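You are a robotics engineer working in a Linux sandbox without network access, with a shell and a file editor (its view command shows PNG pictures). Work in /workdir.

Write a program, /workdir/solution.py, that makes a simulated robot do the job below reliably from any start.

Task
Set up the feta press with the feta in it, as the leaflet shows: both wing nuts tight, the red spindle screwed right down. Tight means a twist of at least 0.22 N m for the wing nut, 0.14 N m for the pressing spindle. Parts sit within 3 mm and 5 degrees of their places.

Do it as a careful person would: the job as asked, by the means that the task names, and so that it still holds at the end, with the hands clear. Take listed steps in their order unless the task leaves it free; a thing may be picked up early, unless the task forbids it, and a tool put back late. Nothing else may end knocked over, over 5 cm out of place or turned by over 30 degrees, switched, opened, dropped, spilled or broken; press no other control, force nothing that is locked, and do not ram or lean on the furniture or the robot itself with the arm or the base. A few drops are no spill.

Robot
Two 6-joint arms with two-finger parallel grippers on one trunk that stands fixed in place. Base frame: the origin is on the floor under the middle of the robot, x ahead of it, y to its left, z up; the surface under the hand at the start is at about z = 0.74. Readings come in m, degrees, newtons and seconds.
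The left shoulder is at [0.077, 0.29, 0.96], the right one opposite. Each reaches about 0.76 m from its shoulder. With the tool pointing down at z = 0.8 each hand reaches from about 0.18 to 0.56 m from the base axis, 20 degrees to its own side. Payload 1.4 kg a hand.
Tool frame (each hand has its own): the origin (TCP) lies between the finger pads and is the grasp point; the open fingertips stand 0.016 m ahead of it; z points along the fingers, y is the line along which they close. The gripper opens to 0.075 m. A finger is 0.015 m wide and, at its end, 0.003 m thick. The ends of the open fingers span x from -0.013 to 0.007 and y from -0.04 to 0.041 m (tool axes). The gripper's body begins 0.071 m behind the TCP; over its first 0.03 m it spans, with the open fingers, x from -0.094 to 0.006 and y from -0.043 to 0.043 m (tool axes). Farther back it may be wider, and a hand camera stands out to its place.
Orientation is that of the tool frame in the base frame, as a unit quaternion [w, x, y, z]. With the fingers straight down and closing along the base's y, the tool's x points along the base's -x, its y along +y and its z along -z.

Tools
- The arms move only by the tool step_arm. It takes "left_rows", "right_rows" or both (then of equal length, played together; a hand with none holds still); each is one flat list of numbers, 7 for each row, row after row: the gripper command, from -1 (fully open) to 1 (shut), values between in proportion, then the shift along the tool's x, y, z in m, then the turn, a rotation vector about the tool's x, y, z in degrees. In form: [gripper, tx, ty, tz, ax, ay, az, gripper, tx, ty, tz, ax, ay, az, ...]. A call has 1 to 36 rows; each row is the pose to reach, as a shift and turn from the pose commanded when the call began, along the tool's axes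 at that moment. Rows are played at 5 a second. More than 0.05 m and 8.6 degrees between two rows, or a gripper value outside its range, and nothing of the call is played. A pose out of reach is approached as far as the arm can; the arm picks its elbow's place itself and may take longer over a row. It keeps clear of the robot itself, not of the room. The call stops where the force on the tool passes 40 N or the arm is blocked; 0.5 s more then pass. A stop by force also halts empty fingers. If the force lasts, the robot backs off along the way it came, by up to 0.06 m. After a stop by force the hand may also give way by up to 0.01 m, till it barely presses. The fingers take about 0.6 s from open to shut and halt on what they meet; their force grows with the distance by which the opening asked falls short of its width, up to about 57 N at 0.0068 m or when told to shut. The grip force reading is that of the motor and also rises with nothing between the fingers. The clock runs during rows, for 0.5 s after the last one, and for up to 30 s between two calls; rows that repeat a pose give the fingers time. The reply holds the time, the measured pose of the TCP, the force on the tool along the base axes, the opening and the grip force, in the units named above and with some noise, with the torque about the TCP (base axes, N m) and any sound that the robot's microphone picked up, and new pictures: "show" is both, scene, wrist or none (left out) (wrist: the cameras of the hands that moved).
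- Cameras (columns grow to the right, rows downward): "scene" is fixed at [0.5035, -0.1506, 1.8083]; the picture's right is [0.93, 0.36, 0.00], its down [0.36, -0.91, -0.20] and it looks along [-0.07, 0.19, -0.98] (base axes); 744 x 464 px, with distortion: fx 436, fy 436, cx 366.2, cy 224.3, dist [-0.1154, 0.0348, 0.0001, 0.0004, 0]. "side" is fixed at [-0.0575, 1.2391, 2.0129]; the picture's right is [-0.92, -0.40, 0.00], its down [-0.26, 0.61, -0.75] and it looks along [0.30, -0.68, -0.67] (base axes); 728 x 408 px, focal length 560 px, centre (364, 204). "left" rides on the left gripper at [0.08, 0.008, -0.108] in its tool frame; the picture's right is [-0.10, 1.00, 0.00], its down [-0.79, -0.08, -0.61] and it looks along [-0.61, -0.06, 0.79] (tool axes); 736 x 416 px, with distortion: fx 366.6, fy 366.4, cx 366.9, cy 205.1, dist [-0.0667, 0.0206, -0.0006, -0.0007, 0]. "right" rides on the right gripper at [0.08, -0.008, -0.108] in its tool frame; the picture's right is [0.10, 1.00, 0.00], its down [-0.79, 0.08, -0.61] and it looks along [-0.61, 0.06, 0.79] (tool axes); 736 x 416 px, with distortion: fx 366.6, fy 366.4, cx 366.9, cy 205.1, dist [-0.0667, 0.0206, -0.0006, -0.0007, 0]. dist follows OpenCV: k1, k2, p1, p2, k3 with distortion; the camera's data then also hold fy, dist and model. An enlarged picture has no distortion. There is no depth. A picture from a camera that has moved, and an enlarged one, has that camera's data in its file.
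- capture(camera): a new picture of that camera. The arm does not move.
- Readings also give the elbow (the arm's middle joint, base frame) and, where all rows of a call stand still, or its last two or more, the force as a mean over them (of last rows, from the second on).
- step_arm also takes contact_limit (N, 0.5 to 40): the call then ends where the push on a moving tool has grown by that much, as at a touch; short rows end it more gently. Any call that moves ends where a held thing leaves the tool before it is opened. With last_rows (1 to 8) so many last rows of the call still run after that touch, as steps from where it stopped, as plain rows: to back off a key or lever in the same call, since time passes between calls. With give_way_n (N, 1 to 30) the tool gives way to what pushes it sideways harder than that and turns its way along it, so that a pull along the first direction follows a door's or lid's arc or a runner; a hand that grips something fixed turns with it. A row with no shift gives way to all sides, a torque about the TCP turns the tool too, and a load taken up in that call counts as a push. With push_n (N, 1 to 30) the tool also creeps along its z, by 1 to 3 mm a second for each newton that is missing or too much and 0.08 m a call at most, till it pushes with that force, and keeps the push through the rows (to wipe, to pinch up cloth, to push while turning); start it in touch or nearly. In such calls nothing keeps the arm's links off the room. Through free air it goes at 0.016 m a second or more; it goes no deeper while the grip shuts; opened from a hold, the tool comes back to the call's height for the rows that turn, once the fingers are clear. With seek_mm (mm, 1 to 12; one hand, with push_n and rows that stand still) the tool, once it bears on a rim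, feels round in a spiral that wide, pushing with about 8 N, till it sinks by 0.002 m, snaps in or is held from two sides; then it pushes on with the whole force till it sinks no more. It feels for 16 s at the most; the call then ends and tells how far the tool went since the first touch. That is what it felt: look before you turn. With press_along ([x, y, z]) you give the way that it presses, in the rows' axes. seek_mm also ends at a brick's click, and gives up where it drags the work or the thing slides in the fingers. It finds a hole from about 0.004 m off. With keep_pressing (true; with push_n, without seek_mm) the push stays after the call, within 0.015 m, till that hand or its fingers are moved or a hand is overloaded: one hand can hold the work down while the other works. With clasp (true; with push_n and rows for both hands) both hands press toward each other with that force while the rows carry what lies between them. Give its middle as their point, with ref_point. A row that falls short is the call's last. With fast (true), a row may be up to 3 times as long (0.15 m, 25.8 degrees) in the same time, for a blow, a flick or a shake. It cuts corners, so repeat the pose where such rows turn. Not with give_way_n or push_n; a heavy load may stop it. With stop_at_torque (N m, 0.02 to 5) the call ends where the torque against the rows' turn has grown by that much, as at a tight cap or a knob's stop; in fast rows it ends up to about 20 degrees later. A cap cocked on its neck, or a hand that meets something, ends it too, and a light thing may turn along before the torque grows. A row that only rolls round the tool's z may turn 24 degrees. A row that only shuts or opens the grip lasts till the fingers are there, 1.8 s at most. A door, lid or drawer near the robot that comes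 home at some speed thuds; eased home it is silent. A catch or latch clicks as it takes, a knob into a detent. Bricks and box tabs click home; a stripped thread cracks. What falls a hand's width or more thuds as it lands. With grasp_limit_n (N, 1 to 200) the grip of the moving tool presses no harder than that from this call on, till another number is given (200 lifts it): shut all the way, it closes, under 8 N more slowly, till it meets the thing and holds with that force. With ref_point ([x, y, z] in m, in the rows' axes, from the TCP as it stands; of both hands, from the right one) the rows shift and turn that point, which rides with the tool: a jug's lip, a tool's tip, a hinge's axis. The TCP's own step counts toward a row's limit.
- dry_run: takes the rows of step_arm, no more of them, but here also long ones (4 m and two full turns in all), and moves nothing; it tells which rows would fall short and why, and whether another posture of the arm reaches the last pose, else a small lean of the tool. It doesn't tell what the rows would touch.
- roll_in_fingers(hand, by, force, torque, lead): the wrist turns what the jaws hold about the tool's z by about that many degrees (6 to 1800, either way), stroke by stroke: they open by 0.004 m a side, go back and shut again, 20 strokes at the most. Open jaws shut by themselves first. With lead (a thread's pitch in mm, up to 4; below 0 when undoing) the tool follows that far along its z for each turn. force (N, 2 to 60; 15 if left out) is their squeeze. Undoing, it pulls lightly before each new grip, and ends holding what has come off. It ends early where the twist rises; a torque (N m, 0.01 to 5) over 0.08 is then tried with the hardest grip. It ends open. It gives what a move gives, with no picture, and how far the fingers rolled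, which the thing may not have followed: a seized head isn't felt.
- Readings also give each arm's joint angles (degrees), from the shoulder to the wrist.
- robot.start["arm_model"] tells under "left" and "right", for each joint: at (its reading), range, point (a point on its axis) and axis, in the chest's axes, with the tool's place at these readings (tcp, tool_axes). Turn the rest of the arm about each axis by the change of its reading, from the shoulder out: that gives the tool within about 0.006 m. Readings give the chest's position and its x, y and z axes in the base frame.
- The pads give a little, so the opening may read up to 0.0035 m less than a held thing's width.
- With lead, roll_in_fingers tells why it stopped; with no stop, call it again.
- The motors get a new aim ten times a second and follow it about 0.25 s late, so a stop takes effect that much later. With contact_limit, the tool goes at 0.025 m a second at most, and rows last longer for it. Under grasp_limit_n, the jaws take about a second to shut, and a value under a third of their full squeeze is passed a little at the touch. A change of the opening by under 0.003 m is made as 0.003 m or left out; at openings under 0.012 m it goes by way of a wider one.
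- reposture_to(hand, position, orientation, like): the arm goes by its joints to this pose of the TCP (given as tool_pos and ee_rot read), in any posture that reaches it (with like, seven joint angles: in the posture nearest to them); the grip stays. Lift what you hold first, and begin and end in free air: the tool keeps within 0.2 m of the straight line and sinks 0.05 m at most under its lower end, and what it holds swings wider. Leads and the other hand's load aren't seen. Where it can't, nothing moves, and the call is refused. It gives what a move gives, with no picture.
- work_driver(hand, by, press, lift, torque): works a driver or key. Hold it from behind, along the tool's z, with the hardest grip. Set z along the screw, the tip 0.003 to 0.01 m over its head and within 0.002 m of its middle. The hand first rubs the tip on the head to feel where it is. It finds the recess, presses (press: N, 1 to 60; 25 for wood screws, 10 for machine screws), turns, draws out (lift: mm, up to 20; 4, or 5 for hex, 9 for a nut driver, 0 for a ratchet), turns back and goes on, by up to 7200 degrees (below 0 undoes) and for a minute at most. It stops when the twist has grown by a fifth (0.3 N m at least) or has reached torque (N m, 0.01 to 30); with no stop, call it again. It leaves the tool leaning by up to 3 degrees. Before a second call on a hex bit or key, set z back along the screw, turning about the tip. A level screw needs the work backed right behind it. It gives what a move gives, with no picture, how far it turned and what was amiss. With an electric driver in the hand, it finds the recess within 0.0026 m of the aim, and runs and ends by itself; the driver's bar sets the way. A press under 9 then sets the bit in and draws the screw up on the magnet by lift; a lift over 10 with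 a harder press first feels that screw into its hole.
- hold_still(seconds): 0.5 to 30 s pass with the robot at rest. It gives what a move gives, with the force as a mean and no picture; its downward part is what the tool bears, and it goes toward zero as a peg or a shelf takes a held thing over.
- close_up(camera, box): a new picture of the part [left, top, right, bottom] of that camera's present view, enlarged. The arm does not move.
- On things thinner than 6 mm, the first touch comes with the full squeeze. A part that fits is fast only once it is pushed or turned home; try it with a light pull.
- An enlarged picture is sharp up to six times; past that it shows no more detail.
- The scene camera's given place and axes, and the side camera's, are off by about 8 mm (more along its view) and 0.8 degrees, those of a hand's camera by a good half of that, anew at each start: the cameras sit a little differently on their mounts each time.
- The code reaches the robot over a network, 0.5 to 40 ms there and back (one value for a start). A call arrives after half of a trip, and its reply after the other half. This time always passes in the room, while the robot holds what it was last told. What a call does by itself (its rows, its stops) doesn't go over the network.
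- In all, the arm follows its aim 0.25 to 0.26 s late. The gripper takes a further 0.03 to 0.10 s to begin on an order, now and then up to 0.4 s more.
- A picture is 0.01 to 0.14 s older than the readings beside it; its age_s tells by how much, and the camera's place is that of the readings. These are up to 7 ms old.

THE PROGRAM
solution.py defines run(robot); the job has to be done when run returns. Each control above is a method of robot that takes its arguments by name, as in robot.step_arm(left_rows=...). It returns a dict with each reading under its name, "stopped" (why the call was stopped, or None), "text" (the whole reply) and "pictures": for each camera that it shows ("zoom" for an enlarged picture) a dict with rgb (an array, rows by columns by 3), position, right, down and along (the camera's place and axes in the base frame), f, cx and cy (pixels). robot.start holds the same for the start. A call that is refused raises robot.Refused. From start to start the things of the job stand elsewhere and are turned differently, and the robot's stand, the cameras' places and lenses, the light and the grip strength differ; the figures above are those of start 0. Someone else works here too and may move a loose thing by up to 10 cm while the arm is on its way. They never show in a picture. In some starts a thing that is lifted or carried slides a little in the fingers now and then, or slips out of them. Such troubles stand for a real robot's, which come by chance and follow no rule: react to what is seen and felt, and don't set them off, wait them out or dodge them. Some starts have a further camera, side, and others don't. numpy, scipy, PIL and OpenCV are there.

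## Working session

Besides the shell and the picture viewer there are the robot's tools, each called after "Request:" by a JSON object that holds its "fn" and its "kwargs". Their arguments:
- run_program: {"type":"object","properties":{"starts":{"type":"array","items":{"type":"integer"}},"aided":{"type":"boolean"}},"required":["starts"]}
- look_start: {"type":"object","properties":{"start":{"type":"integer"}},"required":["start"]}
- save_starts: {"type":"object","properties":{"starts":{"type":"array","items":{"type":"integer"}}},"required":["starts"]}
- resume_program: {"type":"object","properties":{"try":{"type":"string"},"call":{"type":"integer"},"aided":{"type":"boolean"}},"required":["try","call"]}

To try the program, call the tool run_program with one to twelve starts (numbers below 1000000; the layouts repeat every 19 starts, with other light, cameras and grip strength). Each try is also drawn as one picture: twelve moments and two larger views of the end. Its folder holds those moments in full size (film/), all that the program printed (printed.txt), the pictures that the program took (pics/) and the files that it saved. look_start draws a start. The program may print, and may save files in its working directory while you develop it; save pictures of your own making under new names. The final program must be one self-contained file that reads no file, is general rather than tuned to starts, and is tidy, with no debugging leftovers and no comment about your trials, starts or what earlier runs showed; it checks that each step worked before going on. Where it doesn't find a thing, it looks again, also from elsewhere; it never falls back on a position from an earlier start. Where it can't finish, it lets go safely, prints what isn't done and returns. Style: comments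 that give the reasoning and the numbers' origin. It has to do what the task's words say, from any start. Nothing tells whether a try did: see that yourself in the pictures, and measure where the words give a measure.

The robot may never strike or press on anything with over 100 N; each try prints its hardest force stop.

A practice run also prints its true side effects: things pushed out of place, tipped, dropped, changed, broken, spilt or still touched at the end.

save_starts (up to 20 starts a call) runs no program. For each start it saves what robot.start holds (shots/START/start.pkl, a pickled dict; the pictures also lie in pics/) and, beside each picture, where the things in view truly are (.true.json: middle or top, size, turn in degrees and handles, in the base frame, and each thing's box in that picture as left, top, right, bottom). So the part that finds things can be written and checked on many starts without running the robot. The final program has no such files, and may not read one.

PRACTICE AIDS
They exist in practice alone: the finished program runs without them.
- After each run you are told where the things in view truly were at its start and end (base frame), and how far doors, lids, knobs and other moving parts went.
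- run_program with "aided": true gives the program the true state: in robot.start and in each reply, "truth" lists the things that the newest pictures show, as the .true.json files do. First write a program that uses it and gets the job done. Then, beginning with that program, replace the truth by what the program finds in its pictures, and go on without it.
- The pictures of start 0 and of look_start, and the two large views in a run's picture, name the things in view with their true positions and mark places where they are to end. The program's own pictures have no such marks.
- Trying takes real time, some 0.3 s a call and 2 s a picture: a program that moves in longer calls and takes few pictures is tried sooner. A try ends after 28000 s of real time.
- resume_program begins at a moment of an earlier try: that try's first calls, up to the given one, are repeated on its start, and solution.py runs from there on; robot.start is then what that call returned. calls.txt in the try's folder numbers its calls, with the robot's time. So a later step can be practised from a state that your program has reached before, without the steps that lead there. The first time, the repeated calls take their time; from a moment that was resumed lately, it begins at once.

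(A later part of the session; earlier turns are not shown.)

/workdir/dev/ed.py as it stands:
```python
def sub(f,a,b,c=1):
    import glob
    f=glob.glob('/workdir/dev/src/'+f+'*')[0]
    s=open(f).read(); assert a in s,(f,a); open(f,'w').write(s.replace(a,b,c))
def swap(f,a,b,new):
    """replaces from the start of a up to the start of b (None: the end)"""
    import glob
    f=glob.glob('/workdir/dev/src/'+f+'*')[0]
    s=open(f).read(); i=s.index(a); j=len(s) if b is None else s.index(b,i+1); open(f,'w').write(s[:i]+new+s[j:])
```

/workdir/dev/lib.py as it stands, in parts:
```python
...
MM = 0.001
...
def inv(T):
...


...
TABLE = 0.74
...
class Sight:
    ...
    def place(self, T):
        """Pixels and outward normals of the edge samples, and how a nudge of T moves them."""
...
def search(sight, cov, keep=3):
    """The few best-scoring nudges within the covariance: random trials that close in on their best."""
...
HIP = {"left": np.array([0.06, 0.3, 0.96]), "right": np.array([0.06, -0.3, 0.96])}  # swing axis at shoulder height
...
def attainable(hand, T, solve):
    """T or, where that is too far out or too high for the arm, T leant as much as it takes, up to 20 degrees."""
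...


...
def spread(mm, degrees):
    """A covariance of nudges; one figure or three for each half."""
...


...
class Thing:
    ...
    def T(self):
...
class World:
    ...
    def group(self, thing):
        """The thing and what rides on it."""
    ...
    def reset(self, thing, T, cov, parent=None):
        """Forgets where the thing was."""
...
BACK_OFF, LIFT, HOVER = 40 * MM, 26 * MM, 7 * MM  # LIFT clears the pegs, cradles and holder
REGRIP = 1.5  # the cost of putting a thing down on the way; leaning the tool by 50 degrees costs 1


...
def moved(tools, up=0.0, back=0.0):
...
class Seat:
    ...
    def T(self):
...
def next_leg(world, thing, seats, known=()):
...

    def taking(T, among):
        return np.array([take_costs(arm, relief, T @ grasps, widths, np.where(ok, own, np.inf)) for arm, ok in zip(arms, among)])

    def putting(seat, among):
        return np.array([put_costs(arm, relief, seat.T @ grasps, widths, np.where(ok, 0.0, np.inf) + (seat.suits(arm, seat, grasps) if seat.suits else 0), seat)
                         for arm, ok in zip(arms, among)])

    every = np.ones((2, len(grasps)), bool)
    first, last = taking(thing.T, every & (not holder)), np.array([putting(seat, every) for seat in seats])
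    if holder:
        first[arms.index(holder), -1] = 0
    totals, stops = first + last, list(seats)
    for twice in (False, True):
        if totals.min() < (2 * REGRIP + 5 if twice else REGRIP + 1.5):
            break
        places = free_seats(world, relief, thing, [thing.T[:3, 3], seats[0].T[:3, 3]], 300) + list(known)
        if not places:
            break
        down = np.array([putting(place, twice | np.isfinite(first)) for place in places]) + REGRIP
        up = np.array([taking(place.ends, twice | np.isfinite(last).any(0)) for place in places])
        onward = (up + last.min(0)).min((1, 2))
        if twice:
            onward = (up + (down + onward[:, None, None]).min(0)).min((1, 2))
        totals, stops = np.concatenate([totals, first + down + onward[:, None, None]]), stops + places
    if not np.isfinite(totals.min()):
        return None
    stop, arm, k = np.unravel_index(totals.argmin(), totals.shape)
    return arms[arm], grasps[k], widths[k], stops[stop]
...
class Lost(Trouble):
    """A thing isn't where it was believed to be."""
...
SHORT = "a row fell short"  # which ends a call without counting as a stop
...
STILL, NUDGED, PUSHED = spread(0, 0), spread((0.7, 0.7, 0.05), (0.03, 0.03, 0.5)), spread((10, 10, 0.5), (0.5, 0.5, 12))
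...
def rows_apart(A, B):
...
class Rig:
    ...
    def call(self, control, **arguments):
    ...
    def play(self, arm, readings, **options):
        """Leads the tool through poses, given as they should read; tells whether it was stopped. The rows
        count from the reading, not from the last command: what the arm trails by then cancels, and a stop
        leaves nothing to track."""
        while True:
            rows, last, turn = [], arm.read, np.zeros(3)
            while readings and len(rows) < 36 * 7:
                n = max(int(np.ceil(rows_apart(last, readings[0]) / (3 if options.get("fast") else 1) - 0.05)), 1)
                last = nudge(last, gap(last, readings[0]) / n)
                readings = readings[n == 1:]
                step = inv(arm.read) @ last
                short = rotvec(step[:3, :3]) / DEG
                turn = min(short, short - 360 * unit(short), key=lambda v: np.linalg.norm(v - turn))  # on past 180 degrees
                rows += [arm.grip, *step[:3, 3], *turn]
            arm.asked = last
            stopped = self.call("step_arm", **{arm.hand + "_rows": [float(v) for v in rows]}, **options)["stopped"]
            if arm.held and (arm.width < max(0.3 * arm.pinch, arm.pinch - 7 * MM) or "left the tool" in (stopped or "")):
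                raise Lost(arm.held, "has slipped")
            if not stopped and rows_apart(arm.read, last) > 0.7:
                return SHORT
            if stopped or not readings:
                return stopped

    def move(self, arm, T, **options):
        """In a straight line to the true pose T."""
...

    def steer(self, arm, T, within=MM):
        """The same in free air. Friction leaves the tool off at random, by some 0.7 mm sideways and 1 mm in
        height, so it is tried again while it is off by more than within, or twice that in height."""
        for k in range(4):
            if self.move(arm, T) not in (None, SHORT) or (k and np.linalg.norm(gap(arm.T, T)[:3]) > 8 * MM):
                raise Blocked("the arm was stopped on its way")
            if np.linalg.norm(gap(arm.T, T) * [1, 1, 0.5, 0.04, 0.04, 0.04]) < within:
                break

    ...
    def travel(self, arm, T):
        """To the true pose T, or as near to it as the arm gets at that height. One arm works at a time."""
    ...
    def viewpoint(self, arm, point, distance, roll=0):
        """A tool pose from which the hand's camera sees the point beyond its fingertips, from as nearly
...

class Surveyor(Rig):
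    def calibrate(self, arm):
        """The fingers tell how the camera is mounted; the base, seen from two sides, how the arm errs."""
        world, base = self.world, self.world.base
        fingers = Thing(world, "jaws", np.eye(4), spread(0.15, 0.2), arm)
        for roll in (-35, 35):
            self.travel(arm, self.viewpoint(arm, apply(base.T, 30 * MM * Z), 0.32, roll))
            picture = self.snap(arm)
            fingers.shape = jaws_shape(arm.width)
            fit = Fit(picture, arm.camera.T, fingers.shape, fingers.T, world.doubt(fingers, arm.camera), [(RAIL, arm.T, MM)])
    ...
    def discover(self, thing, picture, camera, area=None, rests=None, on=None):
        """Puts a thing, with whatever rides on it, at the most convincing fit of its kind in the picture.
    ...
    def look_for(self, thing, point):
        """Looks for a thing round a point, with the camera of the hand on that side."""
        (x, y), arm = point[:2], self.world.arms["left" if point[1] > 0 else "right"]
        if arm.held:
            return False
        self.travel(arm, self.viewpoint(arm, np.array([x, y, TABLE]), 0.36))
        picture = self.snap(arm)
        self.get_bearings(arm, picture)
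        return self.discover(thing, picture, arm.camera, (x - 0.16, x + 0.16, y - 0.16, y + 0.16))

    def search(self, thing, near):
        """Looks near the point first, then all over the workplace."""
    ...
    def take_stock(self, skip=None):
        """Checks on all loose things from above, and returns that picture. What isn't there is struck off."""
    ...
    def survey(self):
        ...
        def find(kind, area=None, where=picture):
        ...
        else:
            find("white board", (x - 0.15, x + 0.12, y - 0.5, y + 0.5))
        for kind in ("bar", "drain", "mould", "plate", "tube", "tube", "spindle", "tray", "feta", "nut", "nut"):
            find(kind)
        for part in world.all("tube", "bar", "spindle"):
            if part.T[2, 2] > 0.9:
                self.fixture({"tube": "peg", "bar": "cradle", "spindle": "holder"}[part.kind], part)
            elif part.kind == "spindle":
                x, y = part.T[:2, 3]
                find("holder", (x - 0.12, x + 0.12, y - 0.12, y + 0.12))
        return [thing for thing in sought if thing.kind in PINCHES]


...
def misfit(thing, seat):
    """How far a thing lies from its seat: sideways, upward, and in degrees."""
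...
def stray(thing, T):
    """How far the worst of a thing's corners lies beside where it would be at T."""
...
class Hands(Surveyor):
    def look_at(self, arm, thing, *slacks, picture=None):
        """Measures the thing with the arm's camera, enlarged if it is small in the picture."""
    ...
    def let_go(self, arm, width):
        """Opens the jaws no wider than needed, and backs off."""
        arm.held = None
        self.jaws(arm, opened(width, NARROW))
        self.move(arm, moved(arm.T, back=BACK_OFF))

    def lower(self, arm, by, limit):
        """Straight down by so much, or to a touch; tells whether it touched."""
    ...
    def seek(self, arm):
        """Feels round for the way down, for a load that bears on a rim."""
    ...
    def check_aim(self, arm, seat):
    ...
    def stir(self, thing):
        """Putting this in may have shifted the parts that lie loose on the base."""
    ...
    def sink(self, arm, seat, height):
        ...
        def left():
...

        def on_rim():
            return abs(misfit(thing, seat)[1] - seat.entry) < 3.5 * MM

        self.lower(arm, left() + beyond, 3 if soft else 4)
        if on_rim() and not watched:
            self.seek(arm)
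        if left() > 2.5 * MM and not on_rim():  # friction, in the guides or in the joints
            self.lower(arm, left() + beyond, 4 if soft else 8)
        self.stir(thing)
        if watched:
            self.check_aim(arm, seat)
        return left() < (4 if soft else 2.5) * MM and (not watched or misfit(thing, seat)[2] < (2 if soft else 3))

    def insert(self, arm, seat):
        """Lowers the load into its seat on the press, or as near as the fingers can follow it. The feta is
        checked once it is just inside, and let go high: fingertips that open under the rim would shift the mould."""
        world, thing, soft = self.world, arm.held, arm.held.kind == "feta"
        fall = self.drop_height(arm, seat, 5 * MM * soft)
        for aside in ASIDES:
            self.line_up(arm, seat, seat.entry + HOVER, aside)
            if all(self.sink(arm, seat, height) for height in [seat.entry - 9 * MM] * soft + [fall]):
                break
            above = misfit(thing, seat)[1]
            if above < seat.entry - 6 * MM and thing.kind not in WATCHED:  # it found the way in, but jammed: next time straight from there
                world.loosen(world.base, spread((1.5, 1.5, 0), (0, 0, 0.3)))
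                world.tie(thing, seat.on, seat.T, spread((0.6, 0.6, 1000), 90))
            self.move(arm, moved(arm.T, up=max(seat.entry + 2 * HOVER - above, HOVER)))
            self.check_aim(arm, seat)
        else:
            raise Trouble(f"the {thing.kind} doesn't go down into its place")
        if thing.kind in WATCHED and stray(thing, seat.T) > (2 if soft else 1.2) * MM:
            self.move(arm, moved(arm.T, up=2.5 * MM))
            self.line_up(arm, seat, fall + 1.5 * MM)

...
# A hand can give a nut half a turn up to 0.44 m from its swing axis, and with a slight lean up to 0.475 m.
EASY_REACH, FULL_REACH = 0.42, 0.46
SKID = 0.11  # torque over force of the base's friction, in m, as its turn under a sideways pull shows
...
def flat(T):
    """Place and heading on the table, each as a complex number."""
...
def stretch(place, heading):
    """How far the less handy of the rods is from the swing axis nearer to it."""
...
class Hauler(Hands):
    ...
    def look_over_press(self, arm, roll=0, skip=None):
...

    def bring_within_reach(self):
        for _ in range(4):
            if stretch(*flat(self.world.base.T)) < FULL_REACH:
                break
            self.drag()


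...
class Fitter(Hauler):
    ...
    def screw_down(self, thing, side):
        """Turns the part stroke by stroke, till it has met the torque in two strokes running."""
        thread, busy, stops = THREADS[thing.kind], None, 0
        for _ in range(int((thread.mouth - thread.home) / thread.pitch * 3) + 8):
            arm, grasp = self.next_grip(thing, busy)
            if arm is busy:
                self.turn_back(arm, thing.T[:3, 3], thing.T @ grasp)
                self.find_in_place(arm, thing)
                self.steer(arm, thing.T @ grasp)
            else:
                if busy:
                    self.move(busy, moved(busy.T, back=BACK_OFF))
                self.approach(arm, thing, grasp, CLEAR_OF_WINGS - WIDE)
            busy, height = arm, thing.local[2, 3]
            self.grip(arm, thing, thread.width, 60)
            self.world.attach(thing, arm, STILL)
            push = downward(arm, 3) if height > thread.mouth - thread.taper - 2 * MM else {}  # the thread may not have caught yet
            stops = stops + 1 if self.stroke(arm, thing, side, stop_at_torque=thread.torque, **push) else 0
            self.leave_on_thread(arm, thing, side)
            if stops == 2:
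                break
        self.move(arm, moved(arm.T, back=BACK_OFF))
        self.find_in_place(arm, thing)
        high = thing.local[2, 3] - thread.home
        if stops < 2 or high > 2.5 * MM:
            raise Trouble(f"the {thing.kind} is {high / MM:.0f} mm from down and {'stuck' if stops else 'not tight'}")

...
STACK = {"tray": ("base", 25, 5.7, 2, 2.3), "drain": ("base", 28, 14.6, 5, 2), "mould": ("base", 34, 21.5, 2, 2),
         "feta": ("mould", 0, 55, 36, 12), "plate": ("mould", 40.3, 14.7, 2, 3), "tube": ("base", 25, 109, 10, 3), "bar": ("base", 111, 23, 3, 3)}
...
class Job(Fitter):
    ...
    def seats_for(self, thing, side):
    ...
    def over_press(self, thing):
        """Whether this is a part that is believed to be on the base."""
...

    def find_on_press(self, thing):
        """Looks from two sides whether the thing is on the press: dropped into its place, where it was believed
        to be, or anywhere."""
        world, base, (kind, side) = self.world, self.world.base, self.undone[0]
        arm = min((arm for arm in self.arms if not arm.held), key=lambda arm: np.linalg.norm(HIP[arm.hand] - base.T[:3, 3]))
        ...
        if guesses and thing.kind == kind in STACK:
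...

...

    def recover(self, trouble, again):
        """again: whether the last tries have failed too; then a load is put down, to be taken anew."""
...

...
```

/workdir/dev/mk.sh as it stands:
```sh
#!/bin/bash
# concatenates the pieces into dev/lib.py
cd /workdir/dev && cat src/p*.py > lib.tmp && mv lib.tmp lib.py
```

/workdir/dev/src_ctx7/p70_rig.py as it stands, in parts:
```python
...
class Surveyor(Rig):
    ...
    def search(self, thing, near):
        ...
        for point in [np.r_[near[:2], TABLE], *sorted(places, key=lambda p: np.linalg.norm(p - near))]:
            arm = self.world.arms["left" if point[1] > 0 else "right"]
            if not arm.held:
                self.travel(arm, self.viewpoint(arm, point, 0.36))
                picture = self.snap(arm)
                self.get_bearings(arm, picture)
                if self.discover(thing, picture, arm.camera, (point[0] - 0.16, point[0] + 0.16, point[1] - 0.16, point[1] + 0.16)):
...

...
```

```bash
cd /workdir/dev; cp -r src src_bak_ctx12; export PYTHONPATH=.:$PYTHONPATH; cat > /tmp/e.py <<'EOF'
from ed import *
# back-off that stays within reach, settling after a short row
sub('p70','''            if not stopped and rows_apart(arm.read, last) > 0.7:
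                return SHORT
''','''            if not stopped and rows_apart(arm.read, last) > 0.7:
                self.call("hold_still", seconds=1)  # it may still be moving, and a picture would then mislead
                return SHORT
''')
sub('p70','''    def steer(self, arm, T, within=MM):''','''    def back_off(self, arm):
        """Draws the open fingers back along themselves; at the end of its reach, the tool leans as it goes."""
        self.move(arm, attainable(arm.hand, moved(arm.T, back=BACK_OFF), arm.aims))

    def steer(self, arm, T, within=MM):''')
sub('p70','''        """The same in free air. Friction''','''        """To T in free air. Friction''')
for f in ('p80','p82','p85'):
    try: sub(f,'self.move(arm, moved(arm.T, back=BACK_OFF))','self.back_off(arm)',9)
    except AssertionError: print('none',f)
sub('p85','self.move(busy, moved(busy.T, back=BACK_OFF))','self.back_off(busy)')
# hysteresis for dragging
sub('p82','''    def bring_within_reach(self):
        for _ in range(4):
            if stretch(*flat(self.world.base.T)) < FULL_REACH:
''','''    def bring_within_reach(self):
        """A press that is partly set up is dragged only if there is no other way."""
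        for _ in range(4):
            if stretch(*flat(self.world.base.T)) < (FULL_REACH if self.world.group(self.world.base)[1:] else FAIR_REACH):
''')
sub('p82','EASY_REACH, FULL_REACH = 0.42, 0.46','EASY_REACH, FAIR_REACH, FULL_REACH = 0.42, 0.458, 0.472')
# sink
swap('p80','''        def on_rim():''','''    def insert(''','''        def on_rim():
            return abs(misfit(thing, seat)[1] - seat.entry) < min(3.5 * MM, 0.35 * seat.entry)

        def square():
            return not watched or misfit(thing, seat)[2] < (2 if soft else 3)

        self.lower(arm, left() + beyond, 3 if soft else 4)
        if on_rim() and not watched:
            self.seek(arm)
        for _ in range(1 + watched):
            if left() > 2.5 * MM and not on_rim():  # friction, in the guides or in the joints
                self.lower(arm, left() + beyond, 4 if soft else 8)
            self.stir(thing)
            if watched:
                self.check_aim(arm, seat)
            if left() < (4 if soft else 2.5) * MM:
                return square()
            if on_rim() or not square():
                break
        return False

''')
# detour cost
sub('p60','''        down = np.array([putting(place, twice | np.isfinite(first)) for place in places]) + REGRIP
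''','''        down = np.array([putting(place, twice | np.isfinite(first)) + REGRIP + CARRY * detour(place) for place in places])
''')
sub('p60','''    every = np.ones((2, len(grasps)), bool)
''','''    def detour(place):
        start, stop, end = thing.T[:2, 3], place.T[:2, 3], seats[0].T[:2, 3]
        return np.linalg.norm(stop - start) + np.linalg.norm(end - stop) - np.linalg.norm(end - start)

    every = np.ones((2, len(grasps)), bool)
''')
sub('p60','''REGRIP = 1.5  # the cost of putting a thing down on the way; leaning the tool by 50 degrees costs 1
''','''REGRIP, CARRY = 1.5, 2  # the costs of putting a thing down on the way, and of a metre's detour; leaning the tool by 50 degrees costs 1
''')
swap('p90','''    def find_on_press(''','''    def recover(''','''    def find_on_press(self, thing, arm):
        """Looks from two sides whether the thing is on the press: dropped into its place, where it was believed
        to be, or anywhere."""
        world, base, (kind, side) = self.world, self.world.base, self.undone[0]
        guesses = [(inv(base.T) @ thing.T, spread(10, 12))] * int(self.over_press(thing))
        if guesses and thing.kind == kind in STACK:
            seat = min(self.seats_for(thing, side), key=lambda seat: stray(thing, seat.T))
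            guesses.insert(0, (inv(base.T) @ seat.T, spread(6, 14 if kind == "feta" else 3)))
        for roll in (-60, 60):
            picture = self.look_over_press(arm, roll, thing)
            for guess, slack in guesses:
                world.reset(thing, base.T @ guess, spread(1, 2), base)
                if self.look_at(arm, thing, STILL, slack, picture=picture):
                    return True
            if self.discover(thing, picture, arm.camera, square_about(base.T[:3, 3], 0.14), on=base):
                return True
        return False

    def find_again(self, thing, wary=False):
        """Finds a lost thing. What has moved it may have moved others as well. wary: the scene camera may have
        mistaken something for it, so only a close look counts."""
        world, base, near = self.world, self.world.base, thing.T[:3, 3]
        arms = sorted((arm for arm in self.arms if not arm.held), key=lambda arm: np.linalg.norm(HIP[arm.hand] - base.T[:3, 3]))
        if self.over_press(thing) and self.find_on_press(thing, arms.pop(0)):
            return
        picture = self.take_stock(thing)
        if (not wary and self.discover(thing, picture, world.scene)) or self.look_for(thing, near):
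            return
        if thing is not base and (any(self.find_on_press(thing, arm) for arm in arms)
                                  or (not wary and self.discover(thing, picture, world.scene, square_about(base.T[:3, 3], 0.14), on=base))):
            return
        if not self.search(thing, near):
            raise Lost(thing, "isn't to be found")

''')
sub('p70','''        (x, y), arm = point[:2], self.world.arms["left" if point[1] > 0 else "right"]
        if arm.held:
            return False
        self.travel(arm, self.viewpoint(arm, np.array([x, y, TABLE]), 0.36))
''','''        arm = self.world.arms["left" if point[1] > 0 else "right"]
        if arm.held:
            return False
        self.travel(arm, self.viewpoint(arm, np.r_[point[:2], TABLE], 0.36))
''')
sub('p70','(x - 0.16, x + 0.16, y - 0.16, y + 0.16)','square_about(point, 0.16)')
sub('p70','''                x, y = part.T[:2, 3]
                find("holder", (x - 0.12, x + 0.12, y - 0.12, y + 0.12))
''','''                find("holder", square_about(part.T[:3, 3], 0.12))
''')
sub('p70','''class Surveyor(Rig):
''','''def square_about(point, half):
    return point[0] - half, point[0] + half, point[1] - half, point[1] + half


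class Surveyor(Rig):
''')
EOF
python3 /tmp/e.py; ./mk.sh; grep -n "BACK_OFF" src/p8*.py src/p9*.py | cut -c1-170; cat dv.py; python3 -m pyflakes lib.py
```

```text
src/p80_handle.py:88:        base, above = self.world.base, moved(tool(BACK_OFF), up=35 * MM)
src/p80_handle.py:96:            self.move(arm, tool(BACK_OFF))
src/p82_drag.py:73:        if all(clears(moved(grasp, back=back), width + WIDE, cloud, 2 * MM) for back in (0, BACK_OFF / 2, BACK_OFF)):
"""Development wrapper: logging, truth, checkpoints."""
import sys,os,time,pickle,glob,traceback,functools
import lib
from lib import *
np.set_printoptions(suppress=True,linewidth=220,precision=1)
KIND={'press base':'base','drip tray':'tray','drain plate':'drain','cheese mould':'mould','feta block':'feta','pressing plate':'plate','spacer tube':'tube','cross bar':'bar','wing nut':'nut','pressing spindle':'spindle','green prep board':'green board','white prep board':'white board'}
S=dict(n=0,t=0,f=None,pic=0,depth=0)
def log(*a):
    if S['f'] is None: S['f']=open('log.txt','w',buffering=1)
    print('%4d %6.1f'%(S['n'],S['t'])+' '*S['depth'],*a,file=S['f'])
def mm(d): return np.r_[d[:3]/MM,d[3:]/DEG]
def overlay(w,pic,cam,name,things=None,scale=1):
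    im=pic.rgb[:,:,::-1].copy()
    for t in things or w.things:
        if t.shape is None or (things is None and t.kind in('cradle','peg')): continue
        s=Sight(pic,cam.T,t.shape,t.T,w.blockers(t,cam))
        if len(s.edge):
            for u in s.pixels: cv2.circle(im,(int(u[0]*16),int(u[1]*16)),12,(255,0,255),-1,cv2.LINE_AA,4)
    os.makedirs('ov',exist_ok=True); cv2.imwrite('ov/'+name+'.jpg',cv2.resize(im,None,fx=scale,fy=scale,interpolation=cv2.INTER_AREA))
def patch(cls,name):
    def deco(f):
        old=getattr(cls,name)
        @functools.wraps(old)
        def new(*a,**k): return f(old,*a,**k)
        setattr(cls,name,new)
    return deco
@patch(Rig,'call')
def _(old,s,control,**a):
    S['n']+=1; before={x.hand:x.read for x in s.arms}
    try: r=old(s,control,**a)
    except Exception as e:
        log('REFUSED',control,e); raise
    S['t']=r.get('time_s',S['t']); S['last']=r
    if 'truth' in r and r['truth']: S['truth']=r['truth']
    if control not in('capture','close_up'):
        with open('moves.pkl','ab') as f: pickle.dump((S['n'],control,a,before,{k:v for k,v in r.items() if k not in('pictures','truth')}),f)
        hs=[h for h in HANDS if h+'_rows' in a] or [a.get('hand','left')]
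        for h in hs:
            arm=s.world.arms[h]; o={k:v for k,v in a.items() if not k.endswith('rows')}
            log(control[:4],h[0],len(a.get(h+'_rows',[]))//7,o or '','p',arm.T[:3,3]/MM,'q',arm.q.round().astype(int),'w%.1f g%.0f'%(arm.width/MM,r[h+'_gripper_force']),'F',r.get(h+'_mean force',r[h+'_wrist_force']),'M',r[h+'_torque'],('STOP '+str(r['stopped']).replace('the force on the tool changed by as much as was asked','touch')[:110]) if r['stopped'] else '')
        extra=[l for l in r['text'].split('\n') if not l.startswith(('time_s','left_','right_','chest','truth','left joints allow','right joints allow','stopped in row')) and l.strip()]
        if extra: log('   text:',' | '.join(extra)[:500])
    return r
FITS=[]
@patch(Fit,'__init__')
def _(old,s,*a,**k):
    old(s,*a,**k); FITS.append(s); del FITS[:-5]
@patch(Rig,'measure')
def _(old,s,thing,picture,camera,*slacks,**kw):
    FITS.clear(); w=s.world; T0=inv(camera.T)@thing.T; L0=thing.T; r=old(s,thing,picture,camera,*slacks,**kw)
    if r is not None:
        d=gap(L0,thing.T if False else camera.T@T0); d=gap(camera.T@T0,thing.T); c=np.sqrt(np.diag(w.doubt(thing,camera)))
        log('  see',thing.kind,camera.kind,'f%d'%picture.f[0],r,' '.join('[%.2f %.2f n%d]'%(f.support,f.tint,len(f.sight.edge)) for f in FITS),'d',mm(d),'sd',mm(c))
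        if S.get('ov',1) and (slacks or r is False) and camera.kind!='scene': overlay(w,picture,camera,'%04d_%s'%(S['n'],thing.kind.replace(' ','')),[thing])
    elif slacks: log('  see',thing.kind,'out of sight')
    return r
@patch(Rig,'steer')
def _(old,s,arm,T,within=MM):
    old(s,arm,T,within); log('  steer miss',mm(gap(T,arm.T)))
@patch(Rig,'route')
def _(old,s,arm,goal):
    t=time.process_time(); r=old(s,arm,goal); log('  route rows',len(r),'cpu %.1f'%(time.process_time()-t)); return r
def trace(cls,*names):
    for name in names:
        def f(old,s,*a,name=name,**k):
            log('>>',name,*[getattr(x,'kind',None) or getattr(x,'hand','') for x in a]); S['depth']+=1
            try: return old(s,*a,**k)
            except Trouble as e:
                log('!!',name,e); raise
            finally: S['depth']-=1
        patch(cls,name)(f)
trace(Hands,'take','hover','insert','release','shed','set_down','line_up'); trace(Surveyor,'calibrate','survey','search'); trace(Job,'find_again')
@patch(lib,'next_leg')
def _(old,world,thing,seats,known=()):
    t=time.process_time(); r=old(world,thing,seats,known)
    if r: log('leg',thing.kind,r[0].hand,'grasp',r[1][:3,3]/MM,'z',r[1][:3,2].round(2).tolist(),'y',r[1][:3,1].round(2).tolist(),'direct' if r[3] in seats else 'via %s'%(r[3].T[:3,3]/MM),'cpu %.1f'%(time.process_time()-t))
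    return r
def compare(w,truth):
    out=[]
    for t in w.things:
        c=apply(t.T,t.shape.middle); e=[c-o['centre'] for o in truth if KIND.get(o['name'])==t.kind]
        if e: out.append('%s %s'%(t.kind,(min(e,key=np.linalg.norm)/MM).round().astype(int)))
    return ' '.join(out)
def save(rig,name):
    r=rig.robot; rig.robot=None; pickle.dump((rig,S['n']),open('ck_%s.pkl'%name,'wb')); rig.robot=r; log('CHECKPOINT',name,'after call',S['n'])
def resume(robot):
    """the checkpoint whose time and readings match robot.start"""
    if robot.start['time_s']==0: return None,None
    k=os.getcwd().split('start')[-1]; best=None
    for f in sorted(glob.glob('/workdir/runs/*_start%s/ck_*.pkl'%k),reverse=True):
        try: rig,n=pickle.load(open(f,'rb'))
        except Exception: continue
        e=max(np.linalg.norm(a.read[:3,3]-robot.start[a.hand+'_tool_pos']) for a in rig.arms)+abs(getattr(rig,'_t',0)-robot.start['time_s'])*1e-4
        if best is None or e<best[0]-1e-7: best=e,rig,n,f
    e,rig,n,f=best
    for t in rig.world.members:
        if getattr(t,'kind',None) in SHAPES: t.shape=SHAPES[t.kind]
        if not hasattr(t,'tried'): t.tried=[]
    rig.robot=robot; S['n']=n; log('resumed',f,e); return rig,f.split('ck_')[-1][:-4]
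_save=save
def save(rig,name): rig._t=S['t']; _save(rig,name)
trace(Job,'stack','recover','centre_mould')
def report(R):
    w=R.world; b=w.base
    return ' '.join('%s%s'%(t.kind[:3],np.r_[t.local[:3,3]/MM,wrap(yaw_of(t.local),180)].round(1).tolist()) for t in w.things if t.parent is b)
trace(Fitter,'start_thread','screw_down')
@patch(Fitter,'stroke')
def _(old,s,arm,thing,side,**k):
    q=arm.q[5]; r=old(s,arm,thing,side,**k); log('### stroke roll %.0f..%.0f lean %.0f z %.1f'%(q,arm.q[5],angle_between(arm.T[:3,2],-Z),thing.local[2,3]/MM),r); return r
trace(Hauler,'drag'); trace(Job,'find_on_press'); trace(Surveyor,'take_stock')
@patch(lib,'plan_drag')
def _(old,world):
    r=old(world); log('plan_drag',r[0].hand,'grasp',r[1][:3,3]/MM,'z',r[1][:3,2].round(2).tolist(),'from',world.base.T[:2,3]/MM,'%.0f'%yaw_of(world.base.T),'to',r[3][-1][:2,3]/MM,'%.0f'%yaw_of(r[3][-1]),'stretch %.3f'%stretch(*flat(r[3][-1]))); return r
@patch(Job,'persist')
def _(old,s,step,*a,**k):
    name=step.__name__
    if name=='mount' and not S.get('first'): save(s,'%s%s'%(a[0].kind,a[1] or ''))
    S['first']=False
    if name=='mount' and S.get('until')==a[0].kind: raise Trouble('(until)')
    return old(s,step,*a,**k)
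@patch(Job,'recover')
def _(old,s,trouble,again):
    S.setdefault('troubles',[]).append('%d:%s'%(S['n'],str(trouble).replace('the ','')[:42])); log('TROUBLE',trouble); return old(s,trouble,again)
@patch(Hands,'check_aim')
def _(old,s,arm,seat):
    old(s,arm,seat); log('  aim',mm(gap(seat.T,arm.held.T)),'stray %.1f'%(stray(arm.held,seat.T)/MM),'infingers',mm(gap(getattr(arm,'_g',arm.held.local),arm.held.local)))
@patch(Hands,'take')
def _(old,s,arm,thing,grasp,width,**k):
    arm._g=inv(grasp); old(s,arm,thing,grasp,width,**k); log('  taken',mm(gap(arm._g,thing.local)))
def true_stack():
    ts=S.get('truth') or []; b=[o for o in ts if o['name']=='press base']
    if not b: return ''
    b=b[0]; R=rot(Z,-b['yaw'])
    return ' '.join('%s%s%+.0f'%(KIND[o['name']][:3],(R@(np.array(o['centre'])-[*b['centre'][:2],TABLE])/MM).round(1).tolist(),wrap(o['yaw']-b['yaw'],180)) for o in ts if o['name'] in KIND and o is not b and np.hypot(*(np.array(o['centre'])-b['centre'])[:2])<0.1)
@patch(Hands,'release')
def _(old,s,arm,seat):
    old(s,arm,seat)
    if seat.on: log('EST',report(s)); log('TRU',true_stack())
@patch(Surveyor,'survey')
def _(old,s):
    r=old(s); log('FOUND',' '.join('%s%s'%(t.kind,(apply(t.T,t.shape.middle)/MM).round().astype(int).tolist()) for t in s.world.things)); return r
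def main(robot,until=None):
    R,name=resume(robot); S['until']=until; t0=time.time()
    try:
        if R is None: R=Job(robot); R.prepare()
        else: S['first']=True
        R.assemble(); print('DONE',end=' ')
    except Trouble as e: print('GAVE UP',R.undone[0],e); log('GAVE UP',e)
    except Exception as e: print('CRASH',repr(e)); log(traceback.format_exc()[-1500:])
    try: R.persist(R.stand_clear,tries=3)
    except Exception as e: print('CLEAR',repr(e)); log(traceback.format_exc()[-1500:])
    log('END',report(R)); import resource; print('real %.0f cpu %.0f rss %d'%(time.time()-t0,time.process_time(),resource.getrusage(0).ru_maxrss/1024),S.get('troubles',''))
python3.13: No module named pyflakes
```

```bash
cd /workdir; for r in runs/040_start*; do echo $r; grep " TRU " $r/log.txt | tail -1 | cut -c1-420; done; ls runs/040_start111 | head -30
```

```text
runs/040_start111
 447  641.4  TRU tra[0.0, 0.0, 33.0]+0 dra[1.0, -1.0, 42.0]+0 mou[1.0, -1.0, 61.0]+0 fet[2.0, -2.0, 54.0]+0 pla[1.0, -1.0, 89.0]+0 bar[0.0, 0.0, 117.0]+0 tub[88.0, -0.5, 67.0]-33 tub[-88.0, 0.5, 67.0]+68
runs/040_start112
 446  755.3  TRU tra[0.1, -1.0, 33.0]-1 dra[0.1, -1.0, 42.0]+0 mou[0.1, -1.0, 61.0]+0 fet[2.2, -2.9, 54.0]+0 pla[0.1, -1.0, 89.0]+0 bar[1.0, 0.1, 117.0]+0 tub[-88.2, -0.2, 67.0]+29 tub[88.3, -0.8, 67.0]-4
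runs/040_start114
 402  588.4  TRU tra[-0.1, -1.0, 33.0]+0 dra[0.0, 0.0, 42.0]+0 mou[0.0, 0.0, 61.0]+0 fet[2.0, -0.1, 54.0]+1 pla[0.0, 0.0, 89.0]+1 bar[0.0, 0.0, 117.0]+1 tub[-88.3, -0.8, 67.0]+74 tub[88.2, -0.2, 67.0]+72
runs/040_start115
 572  837.7  TRU tra[0.0, 0.0, 33.0]+0 dra[0.0, 0.0, 42.0]+0 mou[0.0, 0.0, 61.0]+0 fet[0.7, 0.7, 54.0]+0 pla[0.0, 0.0, 89.0]+0 bar[-0.7, 0.7, 117.0]+0 tub[-87.7, -0.1, 67.0]+7 tub[88.4, -0.6, 67.0]-40
runs/040_start117
 378  484.7  TRU tra[-0.7, 0.7, 33.0]+0 dra[-0.7, 0.7, 42.0]+0 mou[-0.7, 0.7, 61.0]+0 fet[0.0, 1.4, 54.0]+0 pla[-0.7, 0.7, 89.0]+0 bar[0.0, 0.0, 117.0]+0 tub[-87.7, 0.2, 67.0]-84 tub[87.7, -0.2, 67.0]-82
runs/040_start120
 398  570.2  TRU tra[1.0, -0.0, 33.0]+0 dra[1.0, -0.0, 42.0]+0 mou[1.0, 1.0, 61.0]+0 fet[2.0, -0.0, 54.0]-1 pla[2.0, -0.0, 89.0]+0 bar[0.0, 0.0, 117.0]+0 tub[-89.0, 0.0, 67.0]-59 tub[88.0, -0.0, 67.0]-59
runs/040_start123
 490  697.2  TRU tra[0.0, 1.0, 33.0]+0 dra[-1.0, 1.0, 42.0]-1 mou[0.0, 0.0, 61.0]-1 fet[-1.0, 0.0, 54.0]-1 pla[0.0, 1.0, 89.0]-1 bar[0.0, 1.0, 117.0]-1 tub[-88.0, 0.0, 67.0]+60 tub[88.0, 0.0, 67.0]-62
runs/040_start124
 273  407.6  TRU tra[-0.6, 0.8, 33.0]+0 dra[-0.6, 0.8, 42.0]+0 mou[0.8, 0.6, 61.0]+0
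runs/040_start125
 348  482.1  TRU tra[0.0, 0.0, 33.0]+0 dra[0.0, 0.0, 42.0]+0 mou[0.0, 0.0, 61.0]+0 fet[-1.4, -0.4, 54.0]-1 pla[-0.4, 1.4, 89.0]-1 bar[-1.4, -0.4, 117.0]+0 tub[87.2, -1.5, 67.0]-53 tub[-88.2, -0.3, 67.0]+6
runs/040_start127
 454  625.3  TRU tra[0.0, 0.0, 33.0]+0 dra[1.0, -0.1, 42.0]+0 mou[0.9, -1.1, 61.0]-1 fet[3.0, -0.4, 54.0]-1 pla[1.8, -1.3, 89.0]-1 bar[-0.1, -1.0, 117.0]+0 tub[-87.8, 0.2, 67.0]+22 tub[88.8, -0.4, 67.0]+88
calls.txt
ck_bar.pkl
ck_drain.pkl
ck_feta.pkl
ck_mould.pkl
ck_nut-1.pkl
ck_nut1.pkl
ck_plate.pkl
ck_spindle.pkl
ck_tray.pkl
ck_tube-1.pkl
ck_tube1.pkl
film
film.png
log.txt
moves.pkl
ov
pics
printed.txt
solution.py
```

```bash
cd /workdir; cat dev/src/p00*.py dev/src/p50*.py; sed -n 178,288p dev/src/p40*.py
```

```text
"""Sets up the feta press as its leaflet shows."""
import contextlib
import functools
import itertools

import cv2
import numpy as np
from scipy.spatial import ConvexHull
from scipy.spatial.transform import Rotation

MM = 0.001
DEG = np.pi / 180
HANDS = ("left", "right")
X, Y, Z = np.eye(3)


# --------------------------------------------------------------------------------------
# Poses
# --------------------------------------------------------------------------------------
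def rot(axis, degrees):
    return Rotation.from_rotvec(np.asarray(axis, float) * degrees * DEG).as_matrix()


def pose(p=(0, 0, 0), R=None):
    T = np.eye(4)
    T[:3, 3] = p
    if R is not None:
        T[:3, :3] = R
    return T


def inv(T):
    return pose(-T[:3, :3].T @ T[:3, 3], T[:3, :3].T)


def apply(T, points):
    return points @ T[:3, :3].T + T[:3, 3]


def unit(v):
    return v / np.maximum(np.linalg.norm(v, axis=-1, keepdims=True), 1e-12)


def rotvec(R):
    return Rotation.from_matrix(R).as_rotvec()


def nudge(T, d):
    """T shifted by d[:3] and turned about its own origin by d[3:], both along the outer axes."""
    return pose(T[:3, 3] + d[:3], Rotation.from_rotvec(d[3:]).as_matrix() @ T[:3, :3])


def gap(A, B):
    """The d for which nudge(A, d) is B."""
    return np.r_[B[:3, 3] - A[:3, 3], rotvec(B[:3, :3] @ A[:3, :3].T)]


def shifted(T, by):
    return pose(T[:3, 3] + by, T[:3, :3])


def yaw_of(T):
    return np.arctan2(T[1, 0], T[0, 0]) / DEG


def angle_between(a, b):
    return np.arccos(np.clip(np.dot(unit(a), unit(b)), -1, 1)) / DEG


def wrap(degrees, period=360.0):
    return (degrees + period / 2) % period - period / 2


def skew(v):
    return np.array([[0, -v[2], v[1]], [v[2], 0, -v[0]], [-v[1], v[0], 0]])


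DOWN = np.diag([-1.0, 1.0, -1.0])  # fingers down, closing along y, camera towards the robot




# --------------------------------------------------------------------------------------
# Finding things anywhere on the table
# --------------------------------------------------------------------------------------
UPRIGHT, ON_SIDE, UPSIDE_DOWN = np.eye(3), rot(X, 90), rot(X, 180)
# How a thing may rest, likeliest first, each with the turn about the vertical after which it looks the same (0: any).
RESTS = {kind: [(UPRIGHT, 180)] for kind in SHAPES} | {
    "nut": [(ON_SIDE, 360), (UPRIGHT, 180)], "spindle": [(ON_SIDE, 360), (UPRIGHT, 60), (UPSIDE_DOWN, 60)],
    "tube": [(UPRIGHT, 0), (ON_SIDE.T, 180)], "holder": [(UPRIGHT, 0)]}
# The least share of its edges, and of its surface in its colour, for a fit to count as the thing.
CONVINCING = {"tray": (0.55, 0.0), "feta": (0.66, 0.6), "nut": (0.55, 0.45), "spindle": (0.42, 0.65),
              "holder": (0.58, 0.55), "white board": (0.3, 0.7), "leaflet": (0.5, 0.7)}
WORKPLACE = 0.15, 0.76, -0.5, 0.72  # x and y of all that the arms can reach on the table


def level(T, kind):
    """T, set straight into the nearest way of resting."""
    rest = max((rest for rest, _ in RESTS[kind]), key=lambda rest: rest[2] @ T[2, :3])
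    R = Rotation.align_vectors([Z], [T[:3, :3] @ rest[2]])[0].as_matrix() @ T[:3, :3]
    return pose(apply(T, SHAPES[kind].middle) - R @ SHAPES[kind].middle, R)


def convincing(kind, fit, extra=0.0, colour=2.0):
    """Shadows and reflections take a thing's colour away; clearer edges make up for that, at the rate colour."""
    support, tint = CONVINCING.get(kind, (0.5, 0.55))
    return fit.support - colour * max(tint - fit.tint, 0) >= support + extra


def fluke(fit):
    """How much clearer a fit has to be if much of the thing would be hidden: the few edges left may fit by
    chance. Half of the feta is no more than any pale corner."""
    return 2 * max((0.9 if fit.sight.shape is SHAPES["feta"] else 0.7) - fit.sight.share, 0) ** 2


def mosaic(shots):
    """Enlarged pictures of one camera, joined into one."""
    tiles = [Picture(shot) for shot in shots]
    f = tiles[0].f[0]
    corners = np.array([(np.array([0 * t.size, t.size]) - t.centre) * f / t.f for t in tiles])
    low = np.floor(corners.min((0, 1)))
    width, height = np.ceil(corners.max((0, 1)) - low).astype(int)
    total, weight = np.zeros((height, width, 3), "f4"), np.zeros((height, width), "f4")
    for t in tiles:
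        M = np.c_[np.diag(f / t.f), -t.centre * f / t.f - low]
        fade = np.outer(*[np.minimum(np.arange(n), np.arange(n)[::-1]).clip(0, 40) for n in t.size[::-1]]).astype("f4")
        total += cv2.warpAffine(t.rgb * fade[..., None], M, (width, height))
        weight += cv2.warpAffine(fade, M, (width, height))
    total[weight == 0], weight[weight == 0] = 150, 1  # grey where no tile reaches
    total /= weight[..., None]
    return Picture(dict(shots[0], rgb=total.astype("u1"), cx=0.5 - low[0], cy=0.5 - low[1]))


def find_edge(picture, C, before):
    """x of the table's front edge: the nearest line along y, short of x = before, that is darker on its near side."""
    xs, ys = np.arange(0.1, before, MM), np.arange(-0.35, 0.6, 4 * MM)
    points = np.stack(np.broadcast_arrays(xs[:, None], ys, TABLE), -1)
    grey = cv2.remap(picture.fine, picture.project(apply(inv(C), points)).astype("f4"), None, cv2.INTER_LINEAR).mean(2)
    rise = cv2.dilate(grey[4:] - grey[:-4], np.ones((7, 1)))  # the camera's error may slant the line
    clear = np.clip(rise / 15, 0, 1).mean(1)
    found = np.flatnonzero(clear > max(0.75, clear.max() - 0.1))
    return xs[found[-1]] - 3 * MM if len(found) else None


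def scan(world, picture, camera, kind, area, rests=None, tops=None, doubt=0):
    """Fits of the kind, best first, with their middle in the area (x from, x to, y from, y to). They rest on
    the table or a board; or else, within the doubt, at the heights that the function tops gives for places."""
    shape, C = SHAPES[kind], camera.T
    middle = np.array([np.mean(area[:2]), np.mean(area[2:]), TABLE])
    far = np.linalg.norm(C[:3, 3] - middle)
    stride = 2 ** int(np.clip(np.round(np.log2(min(shape.radius / 9, 7 * MM) * picture.f[0] / far)), 1, 4))
    step = stride * far / picture.f[0]
    places = np.stack(np.broadcast_arrays(np.arange(*area[:2], step)[:, None], np.arange(*area[2:], step), TABLE), -1).reshape(-1, 3)
    if kind not in ON_TABLE:
        places[:, 2] = tops(places) if tops else world.ground(places) + CRADLED * (kind == "bar")
    places = places[picture.shows(apply(inv(C), places))]
    if shape.colour not in PALE:  # only near its colour, of which no more than a thin rim may show
        u = np.round(picture.project(apply(inv(C), places + min(shape.middle[2], 0.02) * Z)) / 2).astype(int)
        near = np.ones((int(min(shape.radius, 0.04) / step) * stride + 1,) * 2)
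        tint = cv2.dilate(cv2.erode(picture.tint(shape.colour, 2), np.ones((2, 2))), near)
        places = places[tint[np.clip(u[:, 1], 0, len(tint) - 1), np.clip(u[:, 0], 0, tint.shape[1] - 1)] > 0.5]
    for other in [] if tops else world.things:
        if other.kind not in FLAT + ("holder",) and kind not in FLAT + ("holder",):
            at, corners = apply(inv(other.T), places), other.shape.points
            free = (np.abs(at - other.shape.middle) > np.ptp(corners, axis=0) / 2 + np.abs(other.T[2, :3]) * 0.03).any(1)
            if other.kind == "leaflet":  # its print would fit anything
                free &= ~other.shape.hides(apply(inv(other.T), C[:3, 3]), at + 0.02 * Z, 0)
            places = places[free]
    tiles = np.floor(places[:, :2] / (0.25 * far))
    trials = []
    for rest, period in rests or RESTS[kind]:
        laid = shape.points @ rest.T
        foot = np.r_[(laid.max(0) + laid.min(0))[:2] / 2, laid[:, 2].min()]
        turn = 2 * step / np.linalg.norm((laid - foot)[:, :2], axis=1).max() / DEG
        yaws = np.arange(-30, 30, turn) if kind == "leaflet" else np.linspace(0, period, int(period / turn) + 1, endpoint=False)
        for tile, yaw in itertools.product(np.unique(tiles, axis=0), yaws):
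            here = places[(tiles == tile).all(1)]
            T = pose(here.mean(0), rot(Z, yaw)) @ pose(-foot, rest)
            sight = Sight(picture, C, shape, T)
            if len(sight.edge) >= 20:
                nudges = np.c_[here - here.mean(0), 0 * here]
                nudges = nudges[np.argsort(-sight.rate(nudges, stride, 30))[:40]]
                trials += [(score, nudge(T, d)) for score, d in zip(sight.rate(nudges, stride), nudges)]
    trials.sort(key=lambda trial: -trial[0])
    chosen, fits = [], []
    for score, T in trials[:3000]:
        if len(chosen) == 10 or score < 0.6 * trials[0][0]:
            break
        if all(np.linalg.norm(apply(T, shape.middle) - apply(A, shape.middle)) > 3 * step or np.trace(A[:3, :3].T @ T[:3, :3]) < 2.6 for A in chosen):
            chosen.append(T)
    blockers = world.blockers(None, camera)
    for T in chosen:
        T, doubt = (T, doubt) if tops else world.settle(kind, T)
        cov = spread((step / MM, step / MM, 1), (1, 1, step / shape.radius / DEG)) + 2 * doubt
        fits.append(Fit(picture, C, shape, T, cov, blockers))
    return sorted(fits, key=lambda fit: fluke(fit) - fit.score)

class World:
    FLOOR = spread(0.1, 0.08)  # what one fit is good for at best, given the shapes' own errors

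    def __init__(self, start):
        self.P, self.members = np.zeros((0, 0)), []
        self.arms = {hand: Arm(self, hand, start) for hand in HANDS}
        self.scene = Thing(self, "scene", Picture(start["pictures"]["scene"]).told, spread((7, 7, 12), 0.6))
        self.things, self.base = [], None
        self.edge = 0.15  # x of the table's front edge; it can't be nearer than the robot's own beam

    def grow(self, cov, member):
        n = len(self.P)
        self.P = np.pad(self.P, (0, len(cov)))
        self.P[n:, n:] = cov
        self.members.append(member)
        return np.arange(n, len(self.P))

    def all(self, *kinds):
        return [t for t in self.things if t.kind in kinds]

    def group(self, thing):
        """The thing and what rides on it."""
        return [thing] + [t for t in self.things if t.parent is thing]

    def is_twin(self, thing, T):
        """Whether the thing, if it were at T, would be just another sight of the second nut or tube."""
        middle = thing.shape.middle
        return any(t is not thing and np.linalg.norm(apply(t.T, middle) - apply(T, middle)) < 15 * MM for t in self.all(thing.kind))

    def loosen(self, thing, cov):
        """The thing may have moved on its parent by this much (in the room's axes)."""
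        R = turned(np.eye(3) if thing.parent is None else thing.parent.T[:3, :3])
        self.P[np.ix_(thing.index, thing.index)] += R.T @ cov @ R

    def reset(self, thing, T, cov, parent=None):
        """Forgets where the thing was."""
        self.P[thing.index] = self.P[:, thing.index] = 0
        thing.parent, thing.local = parent, T if parent is None else inv(parent.T) @ T
        self.loosen(thing, cov)

    def attach(self, thing, parent, cov):
        """From now on the thing moves with this parent."""
        n, T, before = len(self.P), thing.T, thing.slopes(len(self.P))
        thing.parent, thing.local = parent, T if parent is None else inv(parent.T) @ T
        after = thing.slopes(n)
        own = after[:, thing.index].copy()
        after[:, thing.index] = 0
        F = np.eye(n)
        F[thing.index] = np.linalg.solve(own, before - after)
        self.P = F @ self.P @ F.T
        self.loosen(thing, cov)

    def relative(self, thing, other):
        """How the unknowns nudge the thing as seen from the other (or from the room)."""
        n = len(self.P)
        return about(thing.T[:3, 3]) @ (thing.slopes(n) - (0 if other is None else other.slopes(n)))

    def doubt(self, thing, other=None):
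        J = self.relative(thing, other)
        return J @ self.P @ J.T + spread(0.05, 0.05)

    def learn(self, J, info, pull):
        """Takes in a measurement of J @ unknowns, given as its information and information vector."""
        gain = self.P @ J.T @ np.linalg.inv(np.eye(len(J)) + info @ J @ self.P @ J.T)
        d = gain @ pull
        self.P = self.P - gain @ info @ J @ self.P
        self.P = (self.P + self.P.T) / 2
        for member in self.members:
            member.correct(d[member.index])

    def accept(self, thing, camera, fit):
        damp = np.linalg.inv(np.eye(6) + fit.info @ self.FLOOR)
        self.learn(self.relative(thing, camera), damp @ fit.info, damp @ fit.pull)

    def tie(self, thing, other, T, cov):
        """Takes in that the thing, as seen from the other, is at T."""
        info = np.linalg.inv(cov)
        self.learn(self.relative(thing, other), info, info @ gap(thing.T, T))

    def blockers(self, thing, camera):
        found = [(t.shape, t.T, 0.7 * MM) for t in self.things if t is not thing and t.kind not in FLAT]
        for arm in self.arms.values():
            own = arm is camera.parent
            found += [(RAIL if own and s is PALM else s, T, (0.7 if own else 4) * MM) for s, T in gripper(arm.T, arm.width)]
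        return found

    def ground(self, points):
        """The height of the table or board under each point."""
        height = np.full(points.shape[:-1], TABLE)
        for board in self.all("green board", "white board"):
            height[(np.abs(apply(inv(board.T), points)[..., :2]) < board.shape.points.max(0)[:2]).all(-1)] = TABLE + BOARD
        return height

    def settle(self, kind, T):
        """The pose, let down and tipped as it would come to rest, and by how much that is in doubt: much
        where a board's edge or the bar's cradles decide it."""
        shape = SHAPES[kind]
        if kind in ON_TABLE:
            return shifted(T, (TABLE - T[2, 3]) * Z), spread(0, 0)
        if kind == "bar":
            return shifted(T, (self.ground(T[None, :3, 3])[0] + CRADLED - T[2, 3]) * Z), spread((0, 0, 5), (1.5, 1.5, 0))
        middle, arms = apply(T, shape.middle), (shape.cloud - shape.middle) @ T[:3, :3].T
        arms = arms[arms[:, 2] < arms[:, 2].min() + 4 * MM]
        ground = self.ground(middle + arms)
        tips = np.array(list(itertools.product(np.arange(-20, 21, 2), repeat=2)) if np.ptp(ground) else [(0, 0)]) * DEG
        heights = (ground - arms[:, 2] * np.cos(np.linalg.norm(tips, axis=1))[:, None] - np.sin(tips) @ (arms[:, [1, 0]] * [1, -1]).T).max(1)
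        best = np.argmin(heights + 1e-3 * np.linalg.norm(tips, axis=1))
        R = Rotation.from_rotvec(np.r_[tips[best], 0]).as_matrix() @ T[:3, :3]
        doubtful = tips[best].any() or np.ptp(self.ground(middle + ring(8 * MM, 0, n=4)))
        return pose(np.r_[middle[:2], heights[best]] - R @ shape.middle, R), spread((0, 0, 1.5), (3, 3, 0)) * bool(doubtful)
```

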